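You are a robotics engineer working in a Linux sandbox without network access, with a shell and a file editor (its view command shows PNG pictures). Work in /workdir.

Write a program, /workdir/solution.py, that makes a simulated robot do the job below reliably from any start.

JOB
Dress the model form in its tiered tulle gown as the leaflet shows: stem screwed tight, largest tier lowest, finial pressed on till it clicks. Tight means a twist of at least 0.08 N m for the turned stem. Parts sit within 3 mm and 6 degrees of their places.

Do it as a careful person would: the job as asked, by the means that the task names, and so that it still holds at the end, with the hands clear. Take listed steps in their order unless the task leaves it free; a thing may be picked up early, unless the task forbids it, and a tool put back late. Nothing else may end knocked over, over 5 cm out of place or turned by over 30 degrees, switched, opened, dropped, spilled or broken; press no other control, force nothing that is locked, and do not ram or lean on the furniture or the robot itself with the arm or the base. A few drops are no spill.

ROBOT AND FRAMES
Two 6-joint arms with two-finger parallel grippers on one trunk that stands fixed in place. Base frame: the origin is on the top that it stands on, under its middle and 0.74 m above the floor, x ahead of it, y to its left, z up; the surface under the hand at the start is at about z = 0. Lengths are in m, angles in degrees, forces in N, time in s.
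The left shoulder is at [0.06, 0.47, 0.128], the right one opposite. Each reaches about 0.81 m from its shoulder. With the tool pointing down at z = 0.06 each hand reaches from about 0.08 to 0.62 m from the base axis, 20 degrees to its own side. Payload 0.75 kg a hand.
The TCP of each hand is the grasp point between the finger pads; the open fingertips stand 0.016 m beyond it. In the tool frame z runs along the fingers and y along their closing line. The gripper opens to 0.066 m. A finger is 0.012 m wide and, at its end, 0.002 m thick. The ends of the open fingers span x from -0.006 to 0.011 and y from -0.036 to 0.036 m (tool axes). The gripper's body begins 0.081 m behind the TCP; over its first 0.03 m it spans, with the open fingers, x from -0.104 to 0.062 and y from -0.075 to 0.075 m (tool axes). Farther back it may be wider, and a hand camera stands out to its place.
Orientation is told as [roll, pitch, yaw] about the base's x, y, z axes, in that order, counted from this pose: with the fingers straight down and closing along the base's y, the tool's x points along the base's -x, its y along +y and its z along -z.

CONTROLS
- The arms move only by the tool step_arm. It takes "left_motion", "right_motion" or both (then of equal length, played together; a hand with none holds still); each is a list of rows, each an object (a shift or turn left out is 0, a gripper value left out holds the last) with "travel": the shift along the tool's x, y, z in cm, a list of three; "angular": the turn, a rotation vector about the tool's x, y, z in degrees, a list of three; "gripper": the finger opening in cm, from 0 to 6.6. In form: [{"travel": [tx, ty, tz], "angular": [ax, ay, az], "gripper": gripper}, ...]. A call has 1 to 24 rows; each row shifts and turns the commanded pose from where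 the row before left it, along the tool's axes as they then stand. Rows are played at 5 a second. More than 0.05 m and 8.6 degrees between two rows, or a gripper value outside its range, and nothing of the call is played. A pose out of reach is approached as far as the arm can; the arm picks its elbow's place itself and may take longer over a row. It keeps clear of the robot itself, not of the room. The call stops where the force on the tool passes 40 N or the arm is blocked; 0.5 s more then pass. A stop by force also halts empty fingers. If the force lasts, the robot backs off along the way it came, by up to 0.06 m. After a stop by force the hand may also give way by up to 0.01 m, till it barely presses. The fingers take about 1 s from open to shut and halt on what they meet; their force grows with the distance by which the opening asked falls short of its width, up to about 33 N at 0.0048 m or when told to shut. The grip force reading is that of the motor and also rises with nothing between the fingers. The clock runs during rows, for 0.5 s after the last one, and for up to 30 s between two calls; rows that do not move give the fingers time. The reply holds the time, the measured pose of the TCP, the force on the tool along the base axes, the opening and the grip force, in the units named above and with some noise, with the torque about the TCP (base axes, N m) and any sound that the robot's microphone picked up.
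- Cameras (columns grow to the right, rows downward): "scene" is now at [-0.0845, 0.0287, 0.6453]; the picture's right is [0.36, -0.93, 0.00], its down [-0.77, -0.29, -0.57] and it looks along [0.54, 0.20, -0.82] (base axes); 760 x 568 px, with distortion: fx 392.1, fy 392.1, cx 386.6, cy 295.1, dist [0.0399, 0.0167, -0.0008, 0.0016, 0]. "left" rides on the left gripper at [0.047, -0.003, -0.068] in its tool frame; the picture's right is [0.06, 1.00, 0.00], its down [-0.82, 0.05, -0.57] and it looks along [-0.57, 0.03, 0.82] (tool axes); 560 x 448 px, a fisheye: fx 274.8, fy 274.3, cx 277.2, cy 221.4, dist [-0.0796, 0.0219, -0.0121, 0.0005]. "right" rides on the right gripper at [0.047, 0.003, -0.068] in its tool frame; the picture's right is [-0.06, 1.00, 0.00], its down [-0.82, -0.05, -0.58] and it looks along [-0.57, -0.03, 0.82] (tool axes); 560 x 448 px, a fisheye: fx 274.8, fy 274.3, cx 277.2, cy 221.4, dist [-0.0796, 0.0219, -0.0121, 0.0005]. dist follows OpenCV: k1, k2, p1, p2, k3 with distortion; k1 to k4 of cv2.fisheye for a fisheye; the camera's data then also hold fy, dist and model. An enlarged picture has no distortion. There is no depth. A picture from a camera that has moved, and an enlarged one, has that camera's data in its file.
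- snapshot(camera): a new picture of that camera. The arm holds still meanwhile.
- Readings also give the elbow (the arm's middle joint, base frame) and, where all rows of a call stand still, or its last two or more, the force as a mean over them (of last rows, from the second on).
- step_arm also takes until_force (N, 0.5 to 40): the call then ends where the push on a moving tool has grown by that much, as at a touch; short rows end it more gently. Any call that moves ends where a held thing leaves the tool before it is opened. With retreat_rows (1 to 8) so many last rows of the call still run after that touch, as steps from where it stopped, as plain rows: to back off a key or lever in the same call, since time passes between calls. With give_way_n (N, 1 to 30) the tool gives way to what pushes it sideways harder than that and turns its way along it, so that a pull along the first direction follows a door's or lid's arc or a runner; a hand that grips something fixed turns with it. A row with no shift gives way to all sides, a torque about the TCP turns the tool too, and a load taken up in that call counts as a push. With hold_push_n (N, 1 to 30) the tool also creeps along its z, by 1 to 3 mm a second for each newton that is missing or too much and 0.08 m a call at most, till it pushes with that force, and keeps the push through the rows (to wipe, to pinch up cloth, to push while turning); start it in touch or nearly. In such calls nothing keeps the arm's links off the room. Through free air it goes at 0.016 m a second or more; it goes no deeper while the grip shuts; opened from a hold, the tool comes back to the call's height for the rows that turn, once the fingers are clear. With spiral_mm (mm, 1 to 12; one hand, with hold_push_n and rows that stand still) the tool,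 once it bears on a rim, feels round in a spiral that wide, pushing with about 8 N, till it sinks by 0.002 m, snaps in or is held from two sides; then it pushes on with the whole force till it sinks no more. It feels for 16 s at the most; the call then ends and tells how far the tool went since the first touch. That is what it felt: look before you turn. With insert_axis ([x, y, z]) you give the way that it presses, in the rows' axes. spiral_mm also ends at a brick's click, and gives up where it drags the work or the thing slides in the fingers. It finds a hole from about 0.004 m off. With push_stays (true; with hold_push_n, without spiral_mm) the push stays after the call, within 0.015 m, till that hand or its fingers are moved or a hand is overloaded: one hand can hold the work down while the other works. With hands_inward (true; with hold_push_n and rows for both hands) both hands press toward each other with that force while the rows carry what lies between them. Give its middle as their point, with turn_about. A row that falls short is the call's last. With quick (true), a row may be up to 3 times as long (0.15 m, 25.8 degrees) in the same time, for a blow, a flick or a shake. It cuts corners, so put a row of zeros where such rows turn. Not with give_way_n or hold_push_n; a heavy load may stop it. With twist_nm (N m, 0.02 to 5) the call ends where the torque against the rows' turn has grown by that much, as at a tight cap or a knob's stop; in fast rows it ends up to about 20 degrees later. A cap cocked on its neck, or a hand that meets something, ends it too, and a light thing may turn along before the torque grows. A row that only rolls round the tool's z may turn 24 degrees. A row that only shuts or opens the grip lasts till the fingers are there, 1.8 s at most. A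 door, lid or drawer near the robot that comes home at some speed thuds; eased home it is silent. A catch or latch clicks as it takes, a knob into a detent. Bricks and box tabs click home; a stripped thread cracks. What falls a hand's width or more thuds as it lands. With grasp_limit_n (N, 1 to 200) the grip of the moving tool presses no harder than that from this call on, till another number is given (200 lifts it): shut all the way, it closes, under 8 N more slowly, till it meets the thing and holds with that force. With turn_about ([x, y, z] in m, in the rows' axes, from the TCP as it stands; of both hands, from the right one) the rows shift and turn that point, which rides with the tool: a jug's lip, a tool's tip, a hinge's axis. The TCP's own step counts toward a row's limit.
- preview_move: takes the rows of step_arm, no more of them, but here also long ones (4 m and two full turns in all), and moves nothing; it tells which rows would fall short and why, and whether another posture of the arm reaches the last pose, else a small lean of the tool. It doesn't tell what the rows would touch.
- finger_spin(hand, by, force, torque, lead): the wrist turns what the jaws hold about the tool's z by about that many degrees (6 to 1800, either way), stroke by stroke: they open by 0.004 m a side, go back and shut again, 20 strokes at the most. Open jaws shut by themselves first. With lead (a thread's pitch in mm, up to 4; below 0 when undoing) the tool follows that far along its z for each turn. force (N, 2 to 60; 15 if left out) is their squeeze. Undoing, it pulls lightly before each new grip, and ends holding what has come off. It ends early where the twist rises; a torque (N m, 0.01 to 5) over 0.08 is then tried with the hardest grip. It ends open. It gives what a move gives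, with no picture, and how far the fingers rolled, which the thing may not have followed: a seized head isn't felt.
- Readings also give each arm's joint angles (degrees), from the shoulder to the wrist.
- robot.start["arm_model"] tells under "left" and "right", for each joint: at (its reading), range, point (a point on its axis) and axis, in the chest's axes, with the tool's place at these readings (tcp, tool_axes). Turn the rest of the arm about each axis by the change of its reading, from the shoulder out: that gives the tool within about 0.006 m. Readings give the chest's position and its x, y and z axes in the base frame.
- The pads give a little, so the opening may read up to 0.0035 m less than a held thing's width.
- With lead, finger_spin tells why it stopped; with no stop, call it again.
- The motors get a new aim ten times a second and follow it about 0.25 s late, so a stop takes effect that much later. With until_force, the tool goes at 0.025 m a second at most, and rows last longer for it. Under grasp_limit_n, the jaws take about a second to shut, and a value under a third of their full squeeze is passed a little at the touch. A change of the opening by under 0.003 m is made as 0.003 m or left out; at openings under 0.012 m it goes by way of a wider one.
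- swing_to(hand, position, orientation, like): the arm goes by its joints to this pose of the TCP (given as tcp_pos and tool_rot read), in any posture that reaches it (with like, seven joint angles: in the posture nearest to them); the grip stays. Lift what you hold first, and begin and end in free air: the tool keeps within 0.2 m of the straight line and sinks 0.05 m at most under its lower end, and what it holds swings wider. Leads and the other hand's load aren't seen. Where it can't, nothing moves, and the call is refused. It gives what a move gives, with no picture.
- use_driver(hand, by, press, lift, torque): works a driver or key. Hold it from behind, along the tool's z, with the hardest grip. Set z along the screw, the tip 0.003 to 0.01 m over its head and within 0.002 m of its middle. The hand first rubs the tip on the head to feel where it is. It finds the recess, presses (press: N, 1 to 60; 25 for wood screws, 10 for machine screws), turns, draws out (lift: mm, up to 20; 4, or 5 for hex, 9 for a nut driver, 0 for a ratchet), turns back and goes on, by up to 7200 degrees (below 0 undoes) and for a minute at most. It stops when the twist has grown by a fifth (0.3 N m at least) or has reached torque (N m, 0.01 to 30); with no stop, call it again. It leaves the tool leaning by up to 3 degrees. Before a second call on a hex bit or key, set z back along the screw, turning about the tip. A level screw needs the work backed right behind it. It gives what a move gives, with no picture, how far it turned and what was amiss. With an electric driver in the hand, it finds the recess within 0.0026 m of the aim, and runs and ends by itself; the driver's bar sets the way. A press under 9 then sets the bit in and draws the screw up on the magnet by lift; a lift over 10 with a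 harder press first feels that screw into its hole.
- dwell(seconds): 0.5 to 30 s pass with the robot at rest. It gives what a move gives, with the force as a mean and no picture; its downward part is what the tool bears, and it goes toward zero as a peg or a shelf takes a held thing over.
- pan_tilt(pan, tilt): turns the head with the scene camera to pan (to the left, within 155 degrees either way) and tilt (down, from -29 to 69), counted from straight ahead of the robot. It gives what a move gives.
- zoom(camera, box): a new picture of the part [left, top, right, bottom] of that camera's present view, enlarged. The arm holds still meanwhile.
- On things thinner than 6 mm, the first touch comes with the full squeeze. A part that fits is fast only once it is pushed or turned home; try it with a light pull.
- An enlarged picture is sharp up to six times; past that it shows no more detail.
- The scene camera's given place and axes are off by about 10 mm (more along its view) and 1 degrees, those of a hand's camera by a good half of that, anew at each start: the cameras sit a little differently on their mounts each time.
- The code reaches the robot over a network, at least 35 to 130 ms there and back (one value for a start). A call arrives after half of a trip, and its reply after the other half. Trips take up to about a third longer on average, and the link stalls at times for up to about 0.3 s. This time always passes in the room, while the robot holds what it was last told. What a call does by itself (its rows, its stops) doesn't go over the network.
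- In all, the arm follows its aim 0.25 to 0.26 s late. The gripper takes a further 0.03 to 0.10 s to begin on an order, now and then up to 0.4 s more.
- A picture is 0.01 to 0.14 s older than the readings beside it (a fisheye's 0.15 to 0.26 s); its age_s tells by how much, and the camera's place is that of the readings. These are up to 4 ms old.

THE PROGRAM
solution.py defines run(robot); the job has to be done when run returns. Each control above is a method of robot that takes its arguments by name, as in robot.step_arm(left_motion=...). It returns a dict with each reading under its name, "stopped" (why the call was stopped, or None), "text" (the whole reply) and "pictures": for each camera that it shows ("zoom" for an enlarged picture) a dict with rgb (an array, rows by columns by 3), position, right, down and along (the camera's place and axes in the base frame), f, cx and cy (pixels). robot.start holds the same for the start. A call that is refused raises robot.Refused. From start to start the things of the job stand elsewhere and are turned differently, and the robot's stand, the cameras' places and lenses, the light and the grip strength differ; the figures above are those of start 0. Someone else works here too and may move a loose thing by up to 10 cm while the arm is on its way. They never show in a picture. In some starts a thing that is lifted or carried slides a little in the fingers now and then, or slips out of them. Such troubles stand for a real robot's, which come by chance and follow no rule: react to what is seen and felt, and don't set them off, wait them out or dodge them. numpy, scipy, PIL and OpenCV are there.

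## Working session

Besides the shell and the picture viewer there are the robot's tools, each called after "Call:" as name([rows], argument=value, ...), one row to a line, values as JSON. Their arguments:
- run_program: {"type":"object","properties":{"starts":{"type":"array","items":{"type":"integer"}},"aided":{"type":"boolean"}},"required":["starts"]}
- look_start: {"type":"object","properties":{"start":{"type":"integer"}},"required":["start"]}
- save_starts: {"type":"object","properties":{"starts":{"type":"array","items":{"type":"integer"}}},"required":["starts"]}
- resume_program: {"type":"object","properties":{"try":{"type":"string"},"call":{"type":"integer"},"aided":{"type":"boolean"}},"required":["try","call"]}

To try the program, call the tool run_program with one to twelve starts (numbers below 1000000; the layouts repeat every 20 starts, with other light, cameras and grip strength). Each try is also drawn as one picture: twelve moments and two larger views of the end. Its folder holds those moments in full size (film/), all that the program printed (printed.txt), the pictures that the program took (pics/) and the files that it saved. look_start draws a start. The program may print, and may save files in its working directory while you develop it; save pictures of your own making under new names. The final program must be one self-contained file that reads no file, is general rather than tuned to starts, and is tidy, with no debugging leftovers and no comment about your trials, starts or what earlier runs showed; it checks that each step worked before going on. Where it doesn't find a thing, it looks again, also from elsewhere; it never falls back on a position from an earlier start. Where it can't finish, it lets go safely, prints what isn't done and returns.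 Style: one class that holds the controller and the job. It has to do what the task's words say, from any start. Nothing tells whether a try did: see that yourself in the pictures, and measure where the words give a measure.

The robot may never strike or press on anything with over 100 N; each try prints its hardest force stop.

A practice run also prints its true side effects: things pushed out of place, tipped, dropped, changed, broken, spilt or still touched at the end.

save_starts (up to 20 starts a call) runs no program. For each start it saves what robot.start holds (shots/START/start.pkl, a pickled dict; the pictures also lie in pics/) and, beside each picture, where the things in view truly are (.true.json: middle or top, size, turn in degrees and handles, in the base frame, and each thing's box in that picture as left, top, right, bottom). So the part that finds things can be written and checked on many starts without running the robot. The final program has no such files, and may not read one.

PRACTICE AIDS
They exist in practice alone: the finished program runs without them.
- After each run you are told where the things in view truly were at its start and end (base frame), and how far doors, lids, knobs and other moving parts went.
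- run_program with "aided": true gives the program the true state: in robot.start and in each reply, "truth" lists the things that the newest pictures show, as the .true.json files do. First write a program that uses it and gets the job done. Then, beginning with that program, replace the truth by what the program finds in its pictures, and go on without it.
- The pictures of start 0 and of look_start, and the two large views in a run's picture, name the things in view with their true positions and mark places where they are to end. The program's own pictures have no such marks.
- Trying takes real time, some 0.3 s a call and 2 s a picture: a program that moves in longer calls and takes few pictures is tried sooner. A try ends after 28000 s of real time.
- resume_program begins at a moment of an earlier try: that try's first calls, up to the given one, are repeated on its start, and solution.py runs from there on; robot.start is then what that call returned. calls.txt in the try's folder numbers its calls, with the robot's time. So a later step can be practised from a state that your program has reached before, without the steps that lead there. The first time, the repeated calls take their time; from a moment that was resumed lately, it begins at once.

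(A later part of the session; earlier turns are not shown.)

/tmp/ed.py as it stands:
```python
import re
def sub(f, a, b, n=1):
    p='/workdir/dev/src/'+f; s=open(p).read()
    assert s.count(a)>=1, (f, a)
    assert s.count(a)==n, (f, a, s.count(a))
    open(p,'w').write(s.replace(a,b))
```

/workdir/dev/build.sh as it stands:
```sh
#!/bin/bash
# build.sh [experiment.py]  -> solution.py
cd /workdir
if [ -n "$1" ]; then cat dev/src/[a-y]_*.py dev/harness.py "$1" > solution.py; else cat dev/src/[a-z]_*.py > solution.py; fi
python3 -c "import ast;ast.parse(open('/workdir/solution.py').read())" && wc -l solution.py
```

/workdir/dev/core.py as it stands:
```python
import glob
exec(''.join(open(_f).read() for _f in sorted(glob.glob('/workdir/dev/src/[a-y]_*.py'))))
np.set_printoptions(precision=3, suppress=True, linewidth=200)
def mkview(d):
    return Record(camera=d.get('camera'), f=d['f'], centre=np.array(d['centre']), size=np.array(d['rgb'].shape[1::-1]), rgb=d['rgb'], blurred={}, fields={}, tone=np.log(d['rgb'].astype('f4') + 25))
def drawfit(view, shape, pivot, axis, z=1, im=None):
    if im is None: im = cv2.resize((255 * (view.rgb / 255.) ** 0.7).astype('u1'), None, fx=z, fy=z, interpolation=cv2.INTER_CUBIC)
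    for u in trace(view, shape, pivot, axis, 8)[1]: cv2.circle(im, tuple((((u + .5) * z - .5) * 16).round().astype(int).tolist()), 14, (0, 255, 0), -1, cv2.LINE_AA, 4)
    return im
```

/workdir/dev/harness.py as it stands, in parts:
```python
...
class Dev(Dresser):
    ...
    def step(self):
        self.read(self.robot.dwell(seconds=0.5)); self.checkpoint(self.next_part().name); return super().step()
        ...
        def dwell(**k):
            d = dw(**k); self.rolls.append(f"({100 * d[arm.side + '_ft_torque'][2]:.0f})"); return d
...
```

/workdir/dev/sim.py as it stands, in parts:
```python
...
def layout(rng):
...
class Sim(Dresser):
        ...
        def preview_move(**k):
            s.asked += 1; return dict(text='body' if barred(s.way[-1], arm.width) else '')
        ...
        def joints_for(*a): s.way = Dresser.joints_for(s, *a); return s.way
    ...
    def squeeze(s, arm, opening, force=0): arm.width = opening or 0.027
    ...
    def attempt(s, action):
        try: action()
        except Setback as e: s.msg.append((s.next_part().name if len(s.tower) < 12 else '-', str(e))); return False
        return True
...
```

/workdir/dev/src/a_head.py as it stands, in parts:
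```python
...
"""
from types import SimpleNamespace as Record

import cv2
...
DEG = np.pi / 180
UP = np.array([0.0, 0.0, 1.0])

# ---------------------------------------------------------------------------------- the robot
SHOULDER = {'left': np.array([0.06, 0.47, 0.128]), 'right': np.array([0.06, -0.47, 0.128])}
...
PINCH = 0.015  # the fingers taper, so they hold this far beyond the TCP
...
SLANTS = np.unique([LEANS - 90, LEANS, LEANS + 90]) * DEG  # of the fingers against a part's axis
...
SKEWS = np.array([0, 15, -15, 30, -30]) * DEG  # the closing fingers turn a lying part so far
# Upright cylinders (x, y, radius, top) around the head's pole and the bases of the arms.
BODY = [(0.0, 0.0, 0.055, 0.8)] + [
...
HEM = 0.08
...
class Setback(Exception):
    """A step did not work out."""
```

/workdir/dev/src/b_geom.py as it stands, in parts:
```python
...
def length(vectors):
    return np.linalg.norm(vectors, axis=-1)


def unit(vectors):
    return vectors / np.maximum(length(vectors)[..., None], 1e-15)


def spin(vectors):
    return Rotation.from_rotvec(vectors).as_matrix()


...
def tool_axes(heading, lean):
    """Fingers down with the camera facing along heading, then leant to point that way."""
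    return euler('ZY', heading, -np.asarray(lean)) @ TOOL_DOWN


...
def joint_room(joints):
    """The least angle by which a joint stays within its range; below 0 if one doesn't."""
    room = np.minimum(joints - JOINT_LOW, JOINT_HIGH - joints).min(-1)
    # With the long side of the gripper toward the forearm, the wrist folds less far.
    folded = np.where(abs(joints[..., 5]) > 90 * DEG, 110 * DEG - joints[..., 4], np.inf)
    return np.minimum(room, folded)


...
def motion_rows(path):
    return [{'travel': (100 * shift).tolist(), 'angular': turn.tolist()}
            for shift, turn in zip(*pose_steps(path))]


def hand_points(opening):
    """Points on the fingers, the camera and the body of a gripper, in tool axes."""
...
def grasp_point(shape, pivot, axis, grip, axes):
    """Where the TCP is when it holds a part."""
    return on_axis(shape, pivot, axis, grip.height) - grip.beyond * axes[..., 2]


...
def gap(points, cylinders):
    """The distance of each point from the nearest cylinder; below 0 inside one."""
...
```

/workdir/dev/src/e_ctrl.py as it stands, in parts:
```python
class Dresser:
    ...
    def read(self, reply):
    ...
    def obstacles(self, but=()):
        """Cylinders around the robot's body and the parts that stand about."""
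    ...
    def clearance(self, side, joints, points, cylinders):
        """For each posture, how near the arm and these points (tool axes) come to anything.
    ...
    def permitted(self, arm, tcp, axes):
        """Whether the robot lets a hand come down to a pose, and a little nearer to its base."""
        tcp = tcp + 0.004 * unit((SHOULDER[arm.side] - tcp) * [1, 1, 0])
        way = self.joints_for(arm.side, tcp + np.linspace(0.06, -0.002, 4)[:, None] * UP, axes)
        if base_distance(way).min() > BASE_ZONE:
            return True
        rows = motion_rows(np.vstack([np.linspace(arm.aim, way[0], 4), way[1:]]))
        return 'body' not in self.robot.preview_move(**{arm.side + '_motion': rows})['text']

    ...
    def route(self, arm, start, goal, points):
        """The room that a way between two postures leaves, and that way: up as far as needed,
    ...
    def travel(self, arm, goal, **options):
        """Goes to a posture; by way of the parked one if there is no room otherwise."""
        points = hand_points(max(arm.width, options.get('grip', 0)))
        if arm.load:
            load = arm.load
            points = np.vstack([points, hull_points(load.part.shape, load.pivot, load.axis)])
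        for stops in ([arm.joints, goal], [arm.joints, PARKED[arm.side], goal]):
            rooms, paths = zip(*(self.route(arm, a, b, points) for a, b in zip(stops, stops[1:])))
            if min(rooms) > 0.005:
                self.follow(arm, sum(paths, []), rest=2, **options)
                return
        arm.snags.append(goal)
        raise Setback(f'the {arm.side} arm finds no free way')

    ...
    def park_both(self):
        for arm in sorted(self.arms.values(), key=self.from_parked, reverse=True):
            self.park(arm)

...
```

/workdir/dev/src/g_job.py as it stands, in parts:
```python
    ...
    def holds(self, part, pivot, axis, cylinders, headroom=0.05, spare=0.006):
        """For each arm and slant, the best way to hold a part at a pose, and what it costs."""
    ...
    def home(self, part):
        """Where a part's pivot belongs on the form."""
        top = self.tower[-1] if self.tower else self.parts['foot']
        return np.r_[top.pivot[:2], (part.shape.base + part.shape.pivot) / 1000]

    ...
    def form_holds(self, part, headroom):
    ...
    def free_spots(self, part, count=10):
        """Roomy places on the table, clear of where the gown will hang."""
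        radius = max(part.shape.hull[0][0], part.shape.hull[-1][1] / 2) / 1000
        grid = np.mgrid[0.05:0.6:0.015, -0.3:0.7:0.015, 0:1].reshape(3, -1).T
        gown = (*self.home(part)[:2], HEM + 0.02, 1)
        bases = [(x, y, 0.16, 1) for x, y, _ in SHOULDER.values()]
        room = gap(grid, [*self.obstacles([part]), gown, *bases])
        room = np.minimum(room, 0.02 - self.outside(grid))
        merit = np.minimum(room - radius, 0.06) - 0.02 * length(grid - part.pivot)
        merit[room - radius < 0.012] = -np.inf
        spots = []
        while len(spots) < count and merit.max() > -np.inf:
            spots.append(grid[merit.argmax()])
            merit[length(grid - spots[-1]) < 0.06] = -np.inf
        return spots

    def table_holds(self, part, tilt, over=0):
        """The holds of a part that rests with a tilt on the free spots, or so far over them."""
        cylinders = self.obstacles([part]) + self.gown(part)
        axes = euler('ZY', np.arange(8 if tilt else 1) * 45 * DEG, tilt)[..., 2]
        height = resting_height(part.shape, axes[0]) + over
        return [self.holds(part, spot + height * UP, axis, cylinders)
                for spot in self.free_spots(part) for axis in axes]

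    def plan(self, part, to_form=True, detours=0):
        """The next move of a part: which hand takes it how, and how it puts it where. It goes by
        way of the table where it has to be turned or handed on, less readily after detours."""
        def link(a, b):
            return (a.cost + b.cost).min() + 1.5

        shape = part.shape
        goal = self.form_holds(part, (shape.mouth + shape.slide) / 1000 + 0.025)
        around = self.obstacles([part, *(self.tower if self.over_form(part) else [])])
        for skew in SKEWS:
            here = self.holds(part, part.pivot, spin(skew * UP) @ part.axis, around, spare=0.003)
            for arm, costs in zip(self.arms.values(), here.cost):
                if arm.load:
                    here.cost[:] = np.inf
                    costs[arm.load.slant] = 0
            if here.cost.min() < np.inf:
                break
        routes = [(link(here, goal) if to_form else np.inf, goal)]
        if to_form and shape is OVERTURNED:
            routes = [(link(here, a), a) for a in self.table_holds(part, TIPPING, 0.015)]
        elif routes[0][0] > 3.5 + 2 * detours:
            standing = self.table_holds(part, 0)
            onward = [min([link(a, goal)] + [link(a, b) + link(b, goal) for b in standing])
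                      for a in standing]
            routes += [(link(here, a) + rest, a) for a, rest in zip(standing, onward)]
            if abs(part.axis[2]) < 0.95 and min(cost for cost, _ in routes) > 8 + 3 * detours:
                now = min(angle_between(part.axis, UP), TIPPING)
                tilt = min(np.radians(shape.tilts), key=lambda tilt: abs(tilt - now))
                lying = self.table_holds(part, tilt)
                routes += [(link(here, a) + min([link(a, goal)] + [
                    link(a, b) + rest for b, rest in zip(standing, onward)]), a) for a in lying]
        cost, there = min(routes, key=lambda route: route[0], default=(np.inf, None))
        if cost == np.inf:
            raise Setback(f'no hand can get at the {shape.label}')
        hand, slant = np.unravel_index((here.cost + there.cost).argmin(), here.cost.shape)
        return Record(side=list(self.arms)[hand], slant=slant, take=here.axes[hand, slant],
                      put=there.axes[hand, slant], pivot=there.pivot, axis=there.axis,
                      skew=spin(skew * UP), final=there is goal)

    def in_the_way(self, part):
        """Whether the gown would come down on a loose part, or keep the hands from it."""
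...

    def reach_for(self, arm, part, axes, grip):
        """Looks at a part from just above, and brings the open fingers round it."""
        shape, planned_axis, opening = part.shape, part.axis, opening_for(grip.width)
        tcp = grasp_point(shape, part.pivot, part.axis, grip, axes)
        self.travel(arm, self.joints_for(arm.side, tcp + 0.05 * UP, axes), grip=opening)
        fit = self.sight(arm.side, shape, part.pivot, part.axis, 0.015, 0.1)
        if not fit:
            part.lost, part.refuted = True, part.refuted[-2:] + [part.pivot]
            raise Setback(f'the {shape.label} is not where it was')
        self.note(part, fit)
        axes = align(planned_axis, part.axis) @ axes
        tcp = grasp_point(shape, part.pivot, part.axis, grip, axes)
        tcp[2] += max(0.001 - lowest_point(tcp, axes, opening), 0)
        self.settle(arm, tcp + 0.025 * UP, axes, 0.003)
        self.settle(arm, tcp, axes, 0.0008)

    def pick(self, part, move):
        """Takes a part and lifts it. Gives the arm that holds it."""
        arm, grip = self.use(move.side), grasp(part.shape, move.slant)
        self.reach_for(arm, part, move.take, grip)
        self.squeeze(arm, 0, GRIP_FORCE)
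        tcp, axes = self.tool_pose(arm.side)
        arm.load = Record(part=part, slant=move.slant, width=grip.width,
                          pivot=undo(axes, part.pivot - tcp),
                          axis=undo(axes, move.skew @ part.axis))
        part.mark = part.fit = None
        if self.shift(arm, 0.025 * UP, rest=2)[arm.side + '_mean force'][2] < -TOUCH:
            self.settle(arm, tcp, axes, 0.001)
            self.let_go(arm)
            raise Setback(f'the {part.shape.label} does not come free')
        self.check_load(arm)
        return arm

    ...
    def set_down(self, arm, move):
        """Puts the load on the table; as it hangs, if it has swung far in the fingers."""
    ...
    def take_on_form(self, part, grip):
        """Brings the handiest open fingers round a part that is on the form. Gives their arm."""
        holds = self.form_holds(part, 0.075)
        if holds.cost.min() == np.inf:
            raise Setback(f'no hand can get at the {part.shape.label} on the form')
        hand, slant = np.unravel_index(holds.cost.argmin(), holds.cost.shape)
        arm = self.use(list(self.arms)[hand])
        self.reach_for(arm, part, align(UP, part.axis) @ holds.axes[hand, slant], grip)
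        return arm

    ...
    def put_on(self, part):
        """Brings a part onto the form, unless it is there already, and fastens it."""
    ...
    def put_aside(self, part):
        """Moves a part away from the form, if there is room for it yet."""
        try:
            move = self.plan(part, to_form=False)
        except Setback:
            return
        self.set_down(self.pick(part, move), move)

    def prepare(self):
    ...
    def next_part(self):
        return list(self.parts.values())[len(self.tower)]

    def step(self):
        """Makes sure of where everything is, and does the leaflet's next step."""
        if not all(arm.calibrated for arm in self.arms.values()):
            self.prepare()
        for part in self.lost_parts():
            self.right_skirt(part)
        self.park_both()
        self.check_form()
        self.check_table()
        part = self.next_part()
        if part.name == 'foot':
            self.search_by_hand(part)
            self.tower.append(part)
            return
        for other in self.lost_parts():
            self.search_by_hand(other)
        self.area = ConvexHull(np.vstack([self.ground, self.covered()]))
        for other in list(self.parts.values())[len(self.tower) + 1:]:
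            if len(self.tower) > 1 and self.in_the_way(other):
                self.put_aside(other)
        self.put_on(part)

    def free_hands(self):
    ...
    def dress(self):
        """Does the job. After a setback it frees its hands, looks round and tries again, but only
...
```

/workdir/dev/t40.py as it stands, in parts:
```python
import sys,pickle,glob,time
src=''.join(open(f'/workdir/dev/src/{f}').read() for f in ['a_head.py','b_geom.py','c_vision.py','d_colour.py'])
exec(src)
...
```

```bash
cd /workdir; cat > dev/t71.py <<'E'
__name__ = 'x'
exec(open('/workdir/dev/sim.py').read())
seed = int(sys.argv[1]); rng = np.random.default_rng(seed); L = layout(rng)
class V(Sim):
    def plan(s, part, *a, **k):
        try: m = super().plan(part, *a, **k)
        except Setback:
            here = s.holds(part, part.pivot, part.axis, s.obstacles([part]), spare=0.003); goal = s.form_holds(part, 0.04)
            print('FAIL', part.name, part.pivot, part.axis, '\nhere', here.cost.round(0), '\ngoal', goal.cost.round(0), s.free_spots(part)); raise SystemExit
        lean = lambda x: np.degrees(np.arctan2(-x[2, 0], -x[2, 2])).round()
        print('MOVE', part.name, m.side, (1000 * part.pivot).round(), 'FORM' if m.final else 'to', (1000 * m.pivot).round(), lean(m.take), lean(m.put), np.degrees(s.joints_for(m.side, part.pivot, m.take)).round()); return m
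    def travel(s, arm, goal, **k):
        try: super().travel(arm, goal, **k)
        except Setback:
            pts = hand_points(max(arm.width, k.get('grip', 0)))
            print('   NO WAY', 'load' if arm.load else '', np.degrees(arm.joints).round(), np.degrees(goal).round(), 'room at ends', s.clearance(arm.side, np.array([arm.joints, goal]), pts, s.obstacles()), s.route(arm, arm.joints, goal, pts)[0], sys._getframe(1).f_code.co_name); raise
print({k: (1000 * v).round().tolist() for k, v in L.items()})
V(L, rng).dress()
E
export OMP_NUM_THREADS=1; python3 dev/t71.py 326; python3 dev/t71.py 249 | tail -14;  python3 dev/t71.py 313 | tail -16
```

```text
{'largest': [403.0, 441.0], 'large': [383.0, 223.0], 'small': [478.0, 94.0], 'medium': [349.0, -154.0], 'cage': [167.0, 72.0], 'foot': [299.0, 8.0], 'stem': [216.0, 163.0], 'bodice': [270.0, 312.0], 'ruff': [357.0, 610.0], 'sash': [193.0, 248.0], 'finial': [300.0, 113.0], 'choker': [236.0, -92.0]}
FAIL stem [0.215 0.169 0.013] [-0.139  0.99   0.   ] 
here [[inf  3.  2.  1.  0.  0.  0.  3. inf inf inf inf inf inf inf inf inf inf inf inf inf  3.  2.  2.  3.  4.  6. inf  3.]
 [inf  4. inf inf inf inf inf inf inf inf inf inf inf inf inf inf inf inf inf inf inf inf inf inf inf  4.  4. inf inf]] 
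goal [[inf inf inf inf inf inf inf inf inf inf inf inf inf  0. inf inf inf inf inf inf inf inf inf inf inf inf inf inf inf]
 [inf inf inf inf inf inf inf inf inf inf inf inf inf  0. inf inf inf inf inf inf inf inf inf inf inf inf inf inf inf]] [array([0.245, 0.18 , 0.   ]), array([0.185, 0.18 , 0.   ]), array([0.275, 0.39 , 0.   ]), array([0.26, 0.24, 0.  ]), array([0.47 , 0.315, 0.   ]), array([ 0.44, -0.03,  0.  ]), array([0.335, 0.33 , 0.   ]), array([0.32, 0.54, 0.  ])]
MOVE ruff left [224. 271.   7.] FORM [337.  97. 248.] 10.0 10.0 [-51.  -6. 145.   0.  30.  -1.]
MOVE choker left [ 126. -124.    4.] FORM [337.  97. 255.] 10.0 10.0 [-81.  55.  46.  -8.  73.  51.]
   NO WAY  [  8. -25. 105.   0. 100.   0.] [-81.  52.  38.  -8.  83.  49.] room at ends [0.067 0.024] 0.0038734152913093567 reach_for
MOVE choker left [ 126. -124.    4.] FORM [337.  97. 255.] 10.0 10.0 [-83.  51.  52.  -1.  67.   7.]
   NO WAY  [  8. -25. 105.   0. 100.   0.] [-83.  48.  47.  -1.  76.   7.] room at ends [0.067 0.009] -0.006460410077124834 reach_for
MOVE choker left [ 126. -124.    4.] FORM [337.  97. 255.] 10.0 10.0 [-81.  55.  46.  -8.  73.  51.]
   NO WAY  [  8. -25. 105.   0. 100.   0.] [-81.  52.  38.  -8.  83.  49.] room at ends [0.067 0.024] 0.0038734152913093567 reach_for
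MOVE choker left [ 126. -124.    4.] FORM [337.  97. 255.] -20.0 -20.0 [ -78.   52.   53.  -19.   67. -112.]
   NO WAY  [  8. -25. 105.   0. 100.   0.] [ -77.   48.   48.  -18.   75. -114.] room at ends [0.067 0.024] 0.0037037134170532227 reach_for
MOVE choker left [ 126. -124.    4.] FORM [337.  97. 255.] 10.0 10.0 [-84.  51.  52.   1.  67.  -4.]
   NO WAY  [  8. -25. 105.   0. 100.   0.] [-84.  47.  47.   1.  76.  -4.] room at ends [0.067 0.01 ] -0.004779426380991936 reach_for
MOVE choker left [ 126. -124.    4.] FORM [337.  97. 255.] -30.0 -30.0 [ -77.   43.   72.  -28.   45. -120.]
MOVE finial left [228. 389.  10.] FORM [337.  97. 273.] -38.0 52.0 [-23.  13. 129.  -3.  75.  -3.]
The form is dressed.
   NO WAY  [  8. -25. 105.   0. 100.   0.] [-83.  43.  56.   6.  90.  37.] room at ends [0.067 0.015] -0.0013093305751681328 reach_for
MOVE choker left [146. -37.   4.] FORM [259.  34. 255.] -10.0 -10.0 [-83.  46.  62.   6.  80.  36.]
   NO WAY  [  8. -25. 105.   0. 100.   0.] [-83.  43.  56.   6.  90.  37.] room at ends [0.067 0.015] -0.0013093305751681328 reach_for
MOVE choker left [146. -37.   4.] FORM [259.  34. 255.] -10.0 -10.0 [-83.  46.  62.   6.  80.  36.]
   NO WAY  [  8. -25. 105.   0. 100.   0.] [-83.  43.  56.   6.  90.  37.] room at ends [0.067 0.015] -0.0013093305751681328 reach_for
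MOVE choker left [146. -37.   4.] FORM [259.  34. 255.] -10.0 -10.0 [-83.  46.  62.   6.  80.  36.]
   NO WAY  [  8. -25. 105.   0. 100.   0.] [-83.  43.  56.   6.  90.  37.] room at ends [0.067 0.015] -0.0013093305751681328 reach_for
MOVE choker left [146. -37.   4.] FORM [259.  34. 255.] -20.0 -20.0 [-84.  55.  46.   9.  97.  26.]
   NO WAY  [  8. -25. 105.   0. 100.   0.] [-84.  55.  35.   9. 108.  28.] room at ends [0.067 0.016] -0.0024170055985450745 reach_for
MOVE choker left [146. -37.   4.] FORM [259.  34. 255.] -10.0 -10.0 [-83.  45.  64.   7.  78.  45.]
   NO WAY  [  8. -25. 105.   0. 100.   0.] [-83.  41.  58.   7.  88.  46.] room at ends [0.067 0.006] -0.011141540482640266 reach_for
MOVE choker right [146. -37.   4.] to [ 335. -120.    4.] -10.0 -10.0 [  80.   23.  105.   -5.   44. -156.]
MOVE choker right [ 335. -120.    2.] to [440.   0.   4.] 10.0 10.0 [ 52.  23. 104.  -1.  43.   2.]
MOVE choker left [440.   0.   2.] FORM [259.  34. 255.] 10.0 10.0 [-52.  54.  47.   4.  70. -23.]
MOVE finial left [193. 307.  10.] FORM [259.  34. 273.] -38.0 52.0 [-38.  15. 127. -14.  74. -14.]
The form is dressed.
```

```bash
cd /workdir; cat > dev/e72.py <<'E'
@guard
def run(robot):
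    D = Dev(robot); D.park_both(); arm = D.arms['left']
    def ok(r, b, heading, lean):
        axes = tool_axes((b + heading) * DEG, lean * DEG)
        tcp = np.array([0.06 + r * np.cos(b * DEG), 0.47 + r * np.sin(b * DEG), 0.008]) - PINCH * axes[:, 2]
        way = D.joints_for('left', tcp + np.linspace(0.06, -0.002, 4)[:, None] * UP, axes)
        rows = motion_rows(np.vstack([np.linspace(arm.aim, way[0], 4), way[1:]]))
        t = robot.preview_move(left_motion=rows)['text']
        return 'short' not in t, joint_room(way).min() / DEG
    for opening in (0.066, 0.038):
        D.squeeze(arm, opening); robot.dwell(seconds=1)
        for heading, lean in ((0, -15), (0, -25), (0, -35), (0, -43), (170, 30), (170, 45), (30, -30), (-30, -30), (60, -30)):
            row = []
            for b in (-100, -70, -45, -20, 0, 20, 45):
                lo, hi = 0.095, 0.191
                for _ in range(6):
                    m = (lo + hi) / 2
                    if ok(m, b, heading, lean)[0]: hi = m
                    else: lo = m
                row.append(f'{1000 * hi:.0f}({ok(hi, b, heading, lean)[1]:.0f})')
            print(opening, heading, lean, ' '.join(row))
E
dev/build.sh dev/e72.py; cat >> dev/t71.py <<'E'
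E
sed -i "s|s.free_spots(part)); raise SystemExit|s.free_spots(part)); [print(a.pivot, a.cost.round(0)[0]) for a in s.table_holds(part, 0)]; raise SystemExit|" dev/t71.py; OMP_NUM_THREADS=1 python3 dev/t71.py 326 | tail -8
```

```text
1978 solution.py
[0.245 0.18  0.026] [inf inf inf inf inf inf inf inf inf  1.  0.  0.  0.  0.  0.  0.  1.  2.  4. inf inf inf inf inf inf inf inf inf inf]
[0.185 0.18  0.026] [inf inf inf inf inf inf inf inf inf  2.  1.  0.  0.  0.  0.  0.  1.  2.  3. inf inf inf inf inf inf inf inf inf inf]
[0.275 0.39  0.026] [inf inf inf inf inf inf inf inf inf  3.  2.  1.  0.  0.  0.  0.  2. inf inf inf inf inf inf inf inf inf inf inf inf]
[0.26  0.24  0.026] [inf inf inf inf inf inf inf inf inf  2.  1.  1.  1.  1.  1.  1.  1.  2.  3. inf inf inf inf inf inf inf inf inf inf]
[0.47  0.315 0.026] [inf inf inf inf inf inf inf inf inf inf inf  3.  1.  0.  0.  1.  3. inf inf inf inf inf inf inf inf inf inf inf inf]
[ 0.44  -0.03   0.026] [inf inf inf inf inf inf inf inf inf  3.  2.  2. inf inf inf  0.  0.  1.  3. inf inf inf inf inf inf inf inf inf inf]
[0.335 0.33  0.026] [inf inf inf inf inf inf inf inf inf inf  2.  1.  1.  1.  1.  1.  3. inf inf inf inf inf inf inf inf inf inf inf inf]
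[0.32  0.54  0.026] [inf inf inf inf inf inf inf inf inf inf inf  1.  1.  1.  0.  0.  2. inf inf inf inf inf inf inf inf inf inf inf inf]
```

Call:
run_program(starts=[6], aided=true)

```text
start 6: the program ran to its end; ended at 128 s after 889 calls; force stops 0; side effects: none; picture: runs/073_start6/film.png
truly, at the start (base frame, m): model form foot middle [0.271, 0.069, 0.017], turned -67.0 degrees; hoop cage middle [0.202, -0.149, 0.038], turned 5.0 degrees; largest tulle tier middle [0.43, 0.44, 0.056], turned 90.0 degrees; large tulle tier middle [0.44, 0.255, 0.046], turned 90.0 degrees; medium tulle tier middle [0.422, -0.152, 0.04], turned 94.0 degrees; small tulle tier middle [0.459, 0.095, 0.033], turned 85.0 degrees; satin sash middle [0.267, 0.19, 0.014], turned -121.0 degrees; model bodice middle [0.225, 0.279, 0.04], turned 168.0 degrees; neck ruff middle [0.287, 0.475, 0.006], turned -22.0 degrees; pearl choker middle [0.405, -0.009, 0.004], turned 13.0 degrees; turned stem middle [0.1, 0.15, 0.014], turned -97.0 degrees; neck finial middle [0.047, 0.341, 0.01], turned -177.0 degrees; double bearing middle [0.295, -0.25, 0.015], turned -90.0 degrees; half bearing middle [0.22, -0.25, 0.008], turned -90.0 degrees; double bearing middle [0.295, -0.306, 0.015], turned -90.0 degrees; half bearing middle [0.22, -0.306, 0.008], turned -90.0 degrees
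truly, at the end (base frame, m): model form foot middle [0.271, 0.069, 0.017], turned -67.0 degrees; hoop cage middle [0.202, -0.149, 0.038], turned 5.0 degrees; largest tulle tier middle [0.43, 0.44, 0.056], turned 90.0 degrees; large tulle tier middle [0.44, 0.255, 0.046], turned 90.0 degrees; medium tulle tier middle [0.422, -0.152, 0.04], turned 94.0 degrees; small tulle tier middle [0.459, 0.095, 0.033], turned 85.0 degrees; satin sash middle [0.267, 0.19, 0.014], turned -121.0 degrees; model bodice middle [0.225, 0.279, 0.04], turned 168.0 degrees; neck ruff middle [0.287, 0.475, 0.006], turned -22.0 degrees; pearl choker middle [0.405, -0.009, 0.004], turned 13.0 degrees; turned stem middle [0.1, 0.15, 0.014], turned -97.0 degrees; neck finial middle [0.047, 0.341, 0.01], turned -177.0 degrees; rubber buffer middle [0.295, -0.418, 0.007], turned -90.0 degrees; feed block middle [0.445, -0.5, 0.027], turned -90.0 degrees; half bearing middle [0.22, -0.418, 0.008], turned -90.0 degrees; rubber buffer middle [0.295, -0.362, 0.007], turned -90.0 degrees
0.066 0 -15 122(21) 118(20) 120(20) 120(20) 120(20) 125(21) 124(21)
0.066 0 -25 122(26) 116(25) 119(26) 119(26) 119(26) 124(27) 124(27)
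0.066 0 -35 120(31) 116(31) 119(31) 119(31) 119(31) 124(32) 122(32)
0.066 0 -43 120(32) 115(32) 118(32) 119(32) 118(32) 122(32) 120(32)
0.066 170 30 122(-8) 126(-8) 115(-9) 120(-9) 116(-9) 110(-9) 124(-8)
0.066 170 45 191(-8) 191(-8) 185(-9) 170(-9) 166(-9) 149(-9) 145(-9)
0.066 30 -30 126(28) 134(30) 137(30) 130(29) 136(30) 140(31) 134(30)
0.066 -30 -30 137(30) 128(29) 131(29) 138(31) 134(30) 131(29) 142(31)
0.066 60 -30 146(27) 155(29) 157(29) 146(27) 157(29) 160(30) 149(28)
0.038 0 -15 125(21) 119(20) 124(21) 124(21) 120(20) 126(22) 128(22)
0.038 0 -25 124(27) 116(25) 124(27) 122(26) 119(26) 126(27) 126(27)
0.038 0 -35 124(32) 116(31) 122(32) 122(32) 119(31) 126(33) 126(33)
0.038 0 -43 122(32) 116(32) 122(32) 120(32) 118(32) 125(32) 125(32)
0.038 170 30 122(-8) 126(-8) 119(-9) 120(-9) 115(-9) 116(-9) 125(-8)
0.038 170 45 191(-8) 191(-8) 185(-9) 170(-9) 166(-9) 149(-9) 145(-9)
0.038 30 -30 126(28) 126(28) 132(30) 128(29) 128(29) 136(30) 132(30)
0.038 -30 -30 131(29) 119(27) 130(29) 132(30) 126(28) 131(29) 137(30)
0.038 60 -30 136(25) 143(27) 148(28) 138(26) 145(27) 149(28) 142(26)
```

```bash
cd /workdir; cat > dev/t72.py <<'E'
__name__ = 'x'
exec(open('/workdir/dev/sim.py').read())
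rng = np.random.default_rng(326); L = layout(rng); S = Sim(L, rng); S.step(); part = S.parts['stem']
print(np.degrees(SLANTS).round(), [p.name for p in S.tower])
here = S.holds(part, part.pivot, part.axis, S.obstacles([part]), spare=0.003); print(here.cost.round(0))
for a in S.table_holds(part, np.pi / 2)[:24]: print(a.pivot, a.axis.round(1), ''.join('#' if c < 99 else '.' for c in a.cost[0]))
try: print(S.plan(part))
except Setback as e: print(e)
E
OMP_NUM_THREADS=1 python3 dev/t72.py
```

```text
[-128. -120. -110. -100.  -90.  -80.  -70.  -60.  -50.  -38.  -30.  -20.  -10.    0.   10.   20.   30.   40.   52.   60.   70.   80.   90.  100.  110.  120.  130.  142.] ['foot']
[[inf  3.  2.  1.  0.  0.  0.  3. inf inf inf inf inf inf inf inf inf inf inf inf inf  3.  2.  2.  3.  4.  6. inf  3.]
 [inf  4. inf inf inf inf inf inf inf inf inf inf inf inf inf inf inf inf inf inf inf inf inf inf inf  4.  4. inf inf]]
[0.245 0.18  0.014] [1. 0. 0.] ..######.............#####..#
[0.245 0.18  0.014] [0.7 0.7 0. ] ...####..............#####..#
[0.245 0.18  0.014] [0. 1. 0.] ..######.............#####..#
[0.245 0.18  0.014] [-0.7  0.7  0. ] .#######............#######.#
[0.245 0.18  0.014] [-1.  0.  0.] ...#####............######..#
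[0.245 0.18  0.014] [-0.7 -0.7  0. ] ...#####.............####...#
[0.245 0.18  0.014] [-0. -1.  0.] ...#####............######..#
[0.245 0.18  0.014] [ 0.7 -0.7  0. ] ..#######..........#######..#
[0.185 0.18  0.014] [1. 0. 0.] ..#######..........######...#
[0.185 0.18  0.014] [0.7 0.7 0. ] ...######...........#####...#
[0.185 0.18  0.014] [0. 1. 0.] ..######.............####...#
[0.185 0.18  0.014] [-0.7  0.7  0. ] .######.............#####...#
[0.185 0.18  0.014] [-1.  0.  0.] .######.............#######.#
[0.185 0.18  0.014] [-0.7 -0.7  0. ] ..#####..............######.#
[0.185 0.18  0.014] [-0. -1.  0.] ...####.............######..#
[0.185 0.18  0.014] [ 0.7 -0.7  0. ] ..#####............######...#
[0.275 0.39  0.014] [1. 0. 0.] ..####................###...#
[0.275 0.39  0.014] [0.7 0.7 0. ] ...####...............###...#
[0.275 0.39  0.014] [0. 1. 0.] ..######............###.....#
[0.275 0.39  0.014] [-0.7  0.7  0. ] ...####.............####....#
[0.275 0.39  0.014] [-1.  0.  0.] ....###.............####....#
[0.275 0.39  0.014] [-0.7 -0.7  0. ] ....###..............####...#
[0.275 0.39  0.014] [-0. -1.  0.] ..###...............######..#
[0.275 0.39  0.014] [ 0.7 -0.7  0. ] ..####...............####...#
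no hand can get at the turned stem
```

```bash
cd /workdir; cat > dev/t73.py <<'E'
__name__ = 'x'
exec(open('/workdir/dev/sim.py').read())
from multiprocessing import Pool; __name__ = '__main__'
def job(seed):
    rng = np.random.default_rng(seed); L = layout(rng); S = Sim(L, rng); t = time.time()
    for arm in S.arms.values(): arm.calibrated = True
    S.step()
    for k in range(4):
        if S.attempt(S.step): break
        if 'no hand' in S.msg[-1][1]: break
        S.attempt(S.free_hands)
    return seed, len(S.tower), len(S.moves), S.msg, time.time() - t
seeds = range(int(sys.argv[1]), int(sys.argv[2])) if len(sys.argv) == 3 else [int(s) for s in sys.argv[1].split(',')]
with Pool(2) as p: R = p.map(job, seeds, 4)
print(len(R), 'moves', np.bincount([r[2] for r in R]), 'time', np.percentile([r[4] for r in R], [50, 95, 100]))
for r in R:
    if r[3]: print(r)
E
time OMP_NUM_THREADS=1 OPENBLAS_NUM_THREADS=1 timeout 500 python3 dev/t73.py 1000 1500 | cut -c1-200
```

```text
500 moves [  1   0 168 329   2] time [2.233 2.89  4.549]
(1355, 1, 0, [('stem', 'no hand can get at the turned stem')], 1.7230160236358643)
(1420, 1, 2, [('stem', 'no hand can get at the turned stem on the form')], 1.8799023628234863)
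real	8m15.625s
user	15m53.481s
sys	0m8.391s
```

```bash
cd /workdir; python3 - <<'E'
exec(open('/tmp/ed.py').read())
sub('a_head.py', "from types import SimpleNamespace as Record\n", "from itertools import product\nfrom types import SimpleNamespace as Record\n")
sub('a_head.py', "# Upright cylinders (x, y, radius, top) around the head's pole", "SHORTS = (0, 0.004, 0.008)  # beside an arm's base, a part is taken so far short of its middle\n# Upright cylinders (x, y, radius, top) around the head's pole")
sub('a_head.py', '''    """A step did not work out."""
''', '''    """A step did not work out."""


class Cramped(Setback):
    """No hand can get at a part."""
''')
sub('g_job.py', '''        for skew in SKEWS:
            here = self.holds(part, part.pivot, spin(skew * UP) @ part.axis, around, spare=0.003)
''', '''        outward = unit(min((part.pivot - base for base in SHOULDER.values()), key=length) * LEVEL)
        for short, skew in product(SHORTS, SKEWS if abs(part.axis[2]) < 0.95 else [0]):
            here = self.holds(part, part.pivot + short * outward, spin(skew * UP) @ part.axis,
                              around, spare=0.003)
''')
sub('g_job.py', "routes = [(link(here, goal) if to_form else np.inf, goal)]", "routes = [(link(here, goal) if to_form and not short else np.inf, goal)]")
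sub('g_job.py', "raise Setback(f'no hand can get at the {shape.label}')", "raise Cramped(f'no hand can get at the {shape.label}')")
sub('g_job.py', "raise Setback(f'no hand can get at the {part.shape.label} on the form')", "raise Cramped(f'no hand can get at the {part.shape.label} on the form')")
sub('g_job.py', "skew=spin(skew * UP), final=there is goal)", "skew=spin(skew * UP), short=short * outward, final=there is goal)")
sub('g_job.py', "def reach_for(self, arm, part, axes, grip):", "def reach_for(self, arm, part, axes, grip, short=0):")
sub('g_job.py', "tcp = grasp_point(shape, part.pivot, part.axis, grip, axes)\n", "tcp = grasp_point(shape, part.pivot + short, part.axis, grip, axes)\n", 2)
sub('g_job.py', "self.reach_for(arm, part, move.take, grip)", "self.reach_for(arm, part, move.take, grip, move.short)")
sub('g_job.py', '''        """Roomy places on the table, clear of where the gown will hang."""''', '''        """Roomy places on the table, clear of the next part and of where the gown will hang."""''')
sub('g_job.py', '''        gown = (*self.home(part)[:2], HEM + 0.02, 1)
        bases = [(x, y, 0.16, 1) for x, y, _ in SHOULDER.values()]
        room = gap(grid, [*self.obstacles([part]), gown, *bases])
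''', '''        kept = [(x, y, 0.16, 1) for x, y, _ in SHOULDER.values()]
        kept.append((*self.home(part)[:2], HEM + 0.02, 1))
        if part is not self.next_part():
            kept.append((*self.next_part().pivot[:2], 0.1, 1))
        room = gap(grid, self.obstacles([part]) + kept)
''')
sub('g_job.py', '''        """Moves a part away from the form, if there is room for it yet."""
        try:
            move = self.plan(part, to_form=False)
        except Setback:
            return
        self.set_down(self.pick(part, move), move)
''', '''        """Moves a part out of the way. Gives whether there was room for that."""
        try:
            move = self.plan(part, to_form=False)
        except Cramped:
            return False
        self.set_down(self.pick(part, move), move)
        return True
''')
sub('g_job.py', '''        for other in list(self.parts.values())[len(self.tower) + 1:]:
            if len(self.tower) > 1 and self.in_the_way(other):
                self.put_aside(other)
        self.put_on(part)
''', '''        later = list(self.parts.values())[len(self.tower) + 1:]
        for other in later:
            if len(self.tower) > 1 and self.in_the_way(other):
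                self.put_aside(other)
        try:
            self.put_on(part)
        except Cramped:
            nearest = sorted(later, key=lambda other: length(other.pivot - part.pivot))[:4]
            if not any(self.put_aside(other) for other in nearest):
                raise
''')
sub('e_ctrl.py', "        arm.snags.append(goal)\n", "        arm.snags += [goal, goal]\n")
sub('a_head.py', "UP = np.array([0.0, 0.0, 1.0])\n", "UP = np.array([0.0, 0.0, 1.0])\nLEVEL = 1 - UP\n")
import glob
for f in glob.glob('/workdir/dev/src/[c-g]_*.py'):
    s = open(f).read(); print(f, s.count('[1, 1, 0]')); open(f, 'w').write(s.replace('* [1, 1, 0]', '* LEVEL'))
E
awk 'length>100' dev/src/*.py; export OMP_NUM_THREADS=1; for s in 326 1355 1420 297 330 249 313; do echo == $s; python3 dev/t71.py $s 2>&1 | grep -v FORM | tail -n +2 | cut -c1-130 | head -12; done
```

```text
/workdir/dev/src/g_job.py 1
/workdir/dev/src/c_vision.py 0
/workdir/dev/src/e_ctrl.py 1
/workdir/dev/src/f_find.py 1
/workdir/dev/src/d_colour.py 0
== 326
FAIL stem [0.215 0.169 0.013] [-0.139  0.99   0.   ] 
here [[inf  3.  2.  1.  0.  0.  0.  3. inf inf inf inf inf inf inf inf inf inf inf inf inf  3.  2.  2.  3.  4.  6. inf  3.]
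 [inf  4. inf inf inf inf inf inf inf inf inf inf inf inf inf inf inf inf inf inf inf inf inf inf inf  4.  4. inf inf]] 
goal [[inf inf inf inf inf inf inf inf inf inf inf inf inf  0. inf inf inf inf inf inf inf inf inf inf inf inf inf inf inf]
 [inf inf inf inf inf inf inf inf inf inf inf inf inf  0. inf inf inf inf inf inf inf inf inf inf inf inf inf inf inf]] [array([0.
[0.245 0.18  0.026] [inf inf inf inf inf inf inf inf inf  1.  0.  0.  0.  0.  0.  0.  1.  2.  4. inf inf inf inf inf inf inf inf i
[0.185 0.18  0.026] [inf inf inf inf inf inf inf inf inf  2.  1.  0.  0.  0.  0.  0.  1.  2.  3. inf inf inf inf inf inf inf inf i
[0.275 0.39  0.026] [inf inf inf inf inf inf inf inf inf  3.  2.  1.  0.  0.  0.  0.  2. inf inf inf inf inf inf inf inf inf inf i
[0.26  0.24  0.026] [inf inf inf inf inf inf inf inf inf  2.  1.  1.  1.  1.  1.  1.  1.  2.  3. inf inf inf inf inf inf inf inf i
[0.47  0.315 0.026] [inf inf inf inf inf inf inf inf inf inf inf  3.  1.  0.  0.  1.  3. inf inf inf inf inf inf inf inf inf inf i
[ 0.44  -0.03   0.026] [inf inf inf inf inf inf inf inf inf  3.  2.  2. inf inf inf  0.  0.  1.  3. inf inf inf inf inf inf inf in
[0.335 0.33  0.026] [inf inf inf inf inf inf inf inf inf inf  2.  1.  1.  1.  1.  1.  3. inf inf inf inf inf inf inf inf inf inf i
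== 1355
FAIL stem [0.23  0.272 0.013] [0.897 0.442 0.   ] 
here [[inf inf  1.  1.  1.  1.  1.  1.  3. inf inf inf inf inf inf inf inf inf inf  5.  1.  0.  0.  1.  1.  1.  3. inf  2.]
 [inf inf inf inf inf inf inf inf inf inf inf inf inf inf inf inf inf inf inf inf inf inf inf inf inf inf inf inf inf]] 
goal [[inf inf inf inf inf inf inf inf inf inf inf inf inf inf inf inf inf inf inf inf inf inf inf inf inf inf inf inf inf]
 [inf inf inf inf inf inf inf inf inf inf inf inf inf  0. inf inf inf inf inf inf inf inf inf inf inf inf inf inf inf]] [array([0.
[0.23  0.27  0.026] [inf inf inf inf inf inf inf inf inf  1.  0.  0.  0.  0.  0.  0.  1.  2.  3. inf inf inf inf inf inf inf inf i
[0.215 0.21  0.026] [inf inf inf inf inf inf inf inf inf  1.  0.  0.  0.  0.  0.  0.  1.  2.  2. inf inf inf inf inf inf inf inf i
[0.2   0.15  0.026] [inf inf inf inf inf inf inf inf inf  1.  0.  0.  0.  0.  0.  0.  1.  1.  2. inf inf inf inf inf inf inf inf i
[0.275 0.06  0.026] [inf inf inf inf inf inf inf inf inf  2.  1.  0.  0.  0.  0.  0.  0.  1.  2. inf inf inf inf inf inf inf inf i
[0.215 0.09  0.026] [inf inf inf inf inf inf inf inf inf  1.  1.  0.  0.  0.  0.  0.  1.  1.  2. inf inf inf inf inf inf inf inf i
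[0.11  0.105 0.026] [inf inf inf inf inf inf inf inf inf  1.  1.  1.  0.  0.  0.  1.  1.  1.  2. inf inf inf inf inf inf inf inf i
[0.17  0.27  0.026] [inf inf inf inf inf inf inf inf inf  1.  0.  0.  0.  0.  0.  0.  1.  2.  3. inf inf inf inf inf inf inf inf i
== 1420
MOVE stem left [185. 361.  14.] to [200. 270.  26.] -38.0 52.0 [-34.  10. 134.  -6.  74.   7.]
MOVE small left [496.  96.  51.] to [155. 225.  51.] 10.0 10.0 [-38.  46.  53.  -8.  75.  54.]
MOVE bodice left [252.  93.  66.] to [275. 405.  66.] 10.0 10.0 [-63.  13. 106.   1.  51.  -4.]
MOVE finial right [207. -30.  10.] to [200. 105.  10.] 10.0 10.0 [ 75.  28.  94. -11.  54.  70.]
MOVE cage right [ 251. -141.   60.] to [185. -15.  60.] 10.0 10.0 [ 60.   7. 116.   0.  47.  -0.]
MOVE cage left [185. -15.  59.] to [275. 300.  60.] 10.0 10.0 [-75.  27.  85.  -1.  58.   5.]
MOVE medium right [ 394. -188.   65.] to [215. -75.  65.] 10.0 10.0 [ 40.  15. 102.  -0.  52.   0.]
MOVE medium right [215. -75.  64.] to [185. -15.  65.] 10.0 10.0 [ 68.  13. 106.   0.  51.  -2.]
MOVE medium left [185. -15.  63.] to [185. -15.  65.] 10.0 10.0 [-75.  26.  85.  -1.  59.   5.]
MOVE medium left [185. -15.  64.] to [185. -15.  65.] 10.0 10.0 [-75.  26.  85.  -1.  59.   5.]
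MOVE medium left [185. -15.  64.] to [185. -15.  65.] 10.0 10.0 [-75.  26.  85.  -1.  59.   5.]
MOVE medium left [185. -15.  64.] to [185. -15.  65.] 10.0 10.0 [-75.  26.  85.  -1.  59.   5.]
== 297
MOVE stem left [224.  71.  14.] to [350. -75.  14.] 20.0 20.0 [-68.  16. 116.  -0.  28.   1.]
MOVE stem right [350. -75.  12.] to [185.  60.  26.] -38.0 52.0 [ 67.  45.  71. -35.  82. -57.]
FAIL large [0.434 0.263 0.078] [0. 0. 1.] 
here [[inf inf inf inf inf inf inf inf inf  1.  1.  0.  0.  0.  0.  0.  0.  1.  2. inf inf inf inf inf inf inf inf inf inf]
 [inf inf inf inf inf inf inf inf inf inf inf inf inf inf inf inf inf inf inf inf inf inf inf inf inf inf inf inf inf]] 
goal [[inf inf inf inf inf inf inf inf inf  1.  1.  0.  0.  0.  0.  0.  0.  3.  4. inf inf inf inf inf inf inf inf inf inf]
 [inf inf inf inf inf inf inf inf inf inf inf inf inf inf inf inf inf  2.  3. inf inf inf inf inf inf inf inf inf inf]] []
== 330
MOVE stem left [317. 251.  14.] to [305. 330.  26.] -38.0 52.0 [-19.  14. 128. -51.  52. -52.]
MOVE finial left [181. 472.  10.] to [290. 420.  10.] -30.0 -30.0 [  0.  -2. 147.   1.  65.   1.]
The form is dressed.
== 249
MOVE stem left [281. 321.  13.] to [155. 120.  14.] 0.0 -0.0 [-34.  -0. 136.   0.  44. -41.]
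MOVE stem left [155. 120.  12.] to [200. 180.  26.] 52.0 -38.0 [-49.  20. 128. -71.  56. 141.]
MOVE small left [459.  59.  51.] to [305. 330.  51.] 10.0 10.0 [-43.  45.  55.  -8.  73.  48.]
   NO WAY  [  8. -25. 105.   0. 100.   0.] [-81.  52.  38.  -8.  83.  49.] room at ends [0.067 0.024] 0.0038734152913093567 reach_
   NO WAY  [  8. -25. 105.   0. 100.   0.] [-83.  48.  47.  -1.  76.   7.] room at ends [0.067 0.009] -0.006460410077124834 reach_
   NO WAY  [  8. -25. 105.   0. 100.   0.] [ -77.   48.   48.  -18.   75. -114.] room at ends [0.067 0.024] 0.0037037134170532227 
The form is dressed.
== 313
MOVE stem left [261. 282.  14.] to [380. 120.  14.] -0.0 -0.0 [-43.   1. 134.  -0.  45. -60.]
MOVE stem left [380. 120.  12.] to [ 305. -150.   26.] -38.0 52.0 [-56.  56.  49.  21. 107.  34.]
   NO WAY  [  8. -25. 105.   0. 100.   0.] [-83.  43.  56.   6.  90.  37.] room at ends [0.067 0.015] -0.0013093305751681328 reach
   NO WAY  [  8. -25. 105.   0. 100.   0.] [-83.  43.  56.   6.  90.  37.] room at ends [0.067 0.015] -0.0013093305751681328 reach
   NO WAY  [  8. -25. 105.   0. 100.   0.] [-84.  55.  35.   9. 108.  28.] room at ends [0.067 0.016] -0.0024170055985450745 reach
   NO WAY  [  8. -25. 105.   0. 100.   0.] [-83.  41.  58.   7.  88.  46.] room at ends [0.067 0.006] -0.011141540482640266 reach_
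MOVE choker right [146. -37.   4.] to [ 335. -120.    4.] -10.0 -10.0 [  80.   23.  105.   -5.   44. -156.]
MOVE choker right [ 335. -120.    2.] to [440.   0.   4.] 10.0 10.0 [ 52.  23. 104.  -1.  43.   2.]
The form is dressed.
```

```bash
cd /workdir; python3 - <<'E'
s = open('dev/t71.py').read()
a = s.index("            here = s.holds"); b = s.index("        lean = lambda")
s = s[:a] + "            print('FAIL', part.name); raise\n" + s[b:]
open('dev/t71.py', 'w').write(s)
E
export OMP_NUM_THREADS=1; for s in 326 1355 1420 297; do echo == $s; python3 dev/t71.py $s > /tmp/o.txt 2>&1; head -1 /tmp/o.txt;  grep -v FORM /tmp/o.txt | tail -n +2 | cut -c1-90 | head -9; tail -1 /tmp/o.txt; done
```

```text
== 326
{'largest': [403.0, 441.0], 'large': [383.0, 223.0], 'small': [478.0, 94.0], 'medium': [349.0, -154.0], 'cage': [167.0, 72.0], 'foot': [299.0, 8.0], 'stem': [216.0, 163.0], 'bodice': [270.0, 312.0], 'ruff': [357.0, 610.0], 'sash': [193.0, 248.0], 'finial': [300.0, 113.0], 'choker': [236.0, -92.0]}
FAIL stem
MOVE sash left [193. 248.  14.] to [290. 480.  14.] 10.0 10.0 [-62.  -7. 144.   7.  33. -2
MOVE stem left [215. 169.  13.] to [215. 255.  14.] 10.0 10.0 [-61.   6. 128.  -6.  37.  2
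MOVE stem left [215. 255.  12.] to [230. 195.  26.] 52.0 -38.0 [ -65.   31.  106.   15.   
MOVE choker left [236. -92.   4.] to [230. 225.   4.] 10.0 10.0 [-70.  51.  53.  -7.  69. 
MOVE finial left [300. 115.  10.] to [320. 180.  10.] 30.0 30.0 [-45.  18. 117. -45.  34. 
The form is dressed.
The form is dressed.
== 1355
{'largest': [407.0, 538.0], 'large': [410.0, 318.0], 'small': [436.0, 155.0], 'medium': [398.0, -35.0], 'cage': [144.0, -20.0], 'foot': [231.0, -138.0], 'stem': [225.0, 269.0], 'bodice': [94.0, 206.0], 'ruff': [265.0, 497.0], 'sash': [279.0, 365.0], 'finial': [23.0, 184.0], 'choker': [300.0, 161.0]}
FAIL stem
MOVE sash left [279. 365.  14.] to [185. 105.  14.] 10.0 10.0 [-25. -10. 148.  -2.  32.   
FAIL stem
MOVE choker left [300. 161.   4.] to [215.  45.   4.] 10.0 10.0 [-52.  15. 117.   1.  38. 
FAIL stem
MOVE bodice left [ 94. 206.  66.] to [305.  90.  66.] 10.0 10.0 [-83. -14. 139.   1.  45. 
FAIL stem
MOVE sash left [185. 105.  13.] to [140. 120.  14.] -0.0 -0.0 [-71.  18. 110.  -0.  52.   
FAIL stem
Not done: turned stem, hoop cage, largest tier, large tier, medium tier, small tier, satin sash, bodice, neck ruff, pearl choker, finial
== 1420
{'largest': [420.0, 423.0], 'large': [424.0, 242.0], 'small': [496.0, 96.0], 'medium': [394.0, -188.0], 'cage': [251.0, -141.0], 'foot': [375.0, 3.0], 'stem': [180.0, 364.0], 'bodice': [252.0, 93.0], 'ruff': [296.0, 502.0], 'sash': [259.0, 201.0], 'finial': [205.0, -30.0], 'choker': [14.0, 108.0]}
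MOVE stem left [185. 361.  14.] to [200. 270.  26.] -38.0 52.0 [-34.  10. 134.  -6.  74.  
MOVE small left [496.  96.  51.] to [155. 225.  51.] 10.0 10.0 [-38.  46.  53.  -8.  75.  
MOVE bodice left [252.  93.  66.] to [275. 405.  66.] 10.0 10.0 [-63.  13. 106.   1.  51. 
MOVE finial right [207. -30.  10.] to [200. 105.  10.] 10.0 10.0 [ 75.  28.  94. -11.  54.
MOVE cage right [ 251. -141.   60.] to [185. -15.  60.] 10.0 10.0 [ 60.   7. 116.   0.  47
MOVE cage left [185. -15.  59.] to [275. 300.  60.] 10.0 10.0 [-75.  27.  85.  -1.  58.   
MOVE medium right [ 394. -188.   65.] to [215. -75.  65.] 10.0 10.0 [ 40.  15. 102.  -0.  
MOVE medium right [215. -75.  64.] to [185. -15.  65.] 10.0 10.0 [ 68.  13. 106.   0.  51.
MOVE medium left [185. -15.  63.] to [185. -15.  65.] 10.0 10.0 [-75.  26.  85.  -1.  59. 
Not done: turned stem, hoop cage, largest tier, large tier, medium tier, small tier, satin sash, bodice, neck ruff, pearl choker, finial
== 297
{'largest': [372.0, 436.0], 'large': [434.0, 263.0], 'small': [418.0, 35.0], 'medium': [475.0, -162.0], 'cage': [232.0, -155.0], 'foot': [299.0, 177.0], 'stem': [227.0, 65.0], 'bodice': [249.0, 493.0], 'ruff': [302.0, 313.0], 'sash': [118.0, 329.0], 'finial': [174.0, 430.0], 'choker': [187.0, 364.0]}
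MOVE stem left [224.  71.  14.] to [350. -75.  14.] 20.0 20.0 [-68.  16. 116.  -0.  28.   
MOVE stem right [350. -75.  12.] to [185.  60.  26.] -38.0 52.0 [ 67.  45.  71. -35.  82. 
FAIL large
MOVE large left [434. 263.  78.] to [245. -15.  78.] 10.0 10.0 [-29.  13. 104.  -0.  54.  
MOVE medium right [ 475. -162.   65.] to [215.  15.  65.] 20.0 20.0 [38. 24. 91. -4. 46. 1
MOVE finial left [174. 430.  10.] to [305. 435.  10.] -35.0 -10.0 [-17.   2. 145.  -1.  68
MOVE finial left [305. 435.   8.] to [305. 435.  10.] -0.0 -0.0 [ -8.  -3. 140.   0.  42. 
The form is dressed.
The form is dressed.
```

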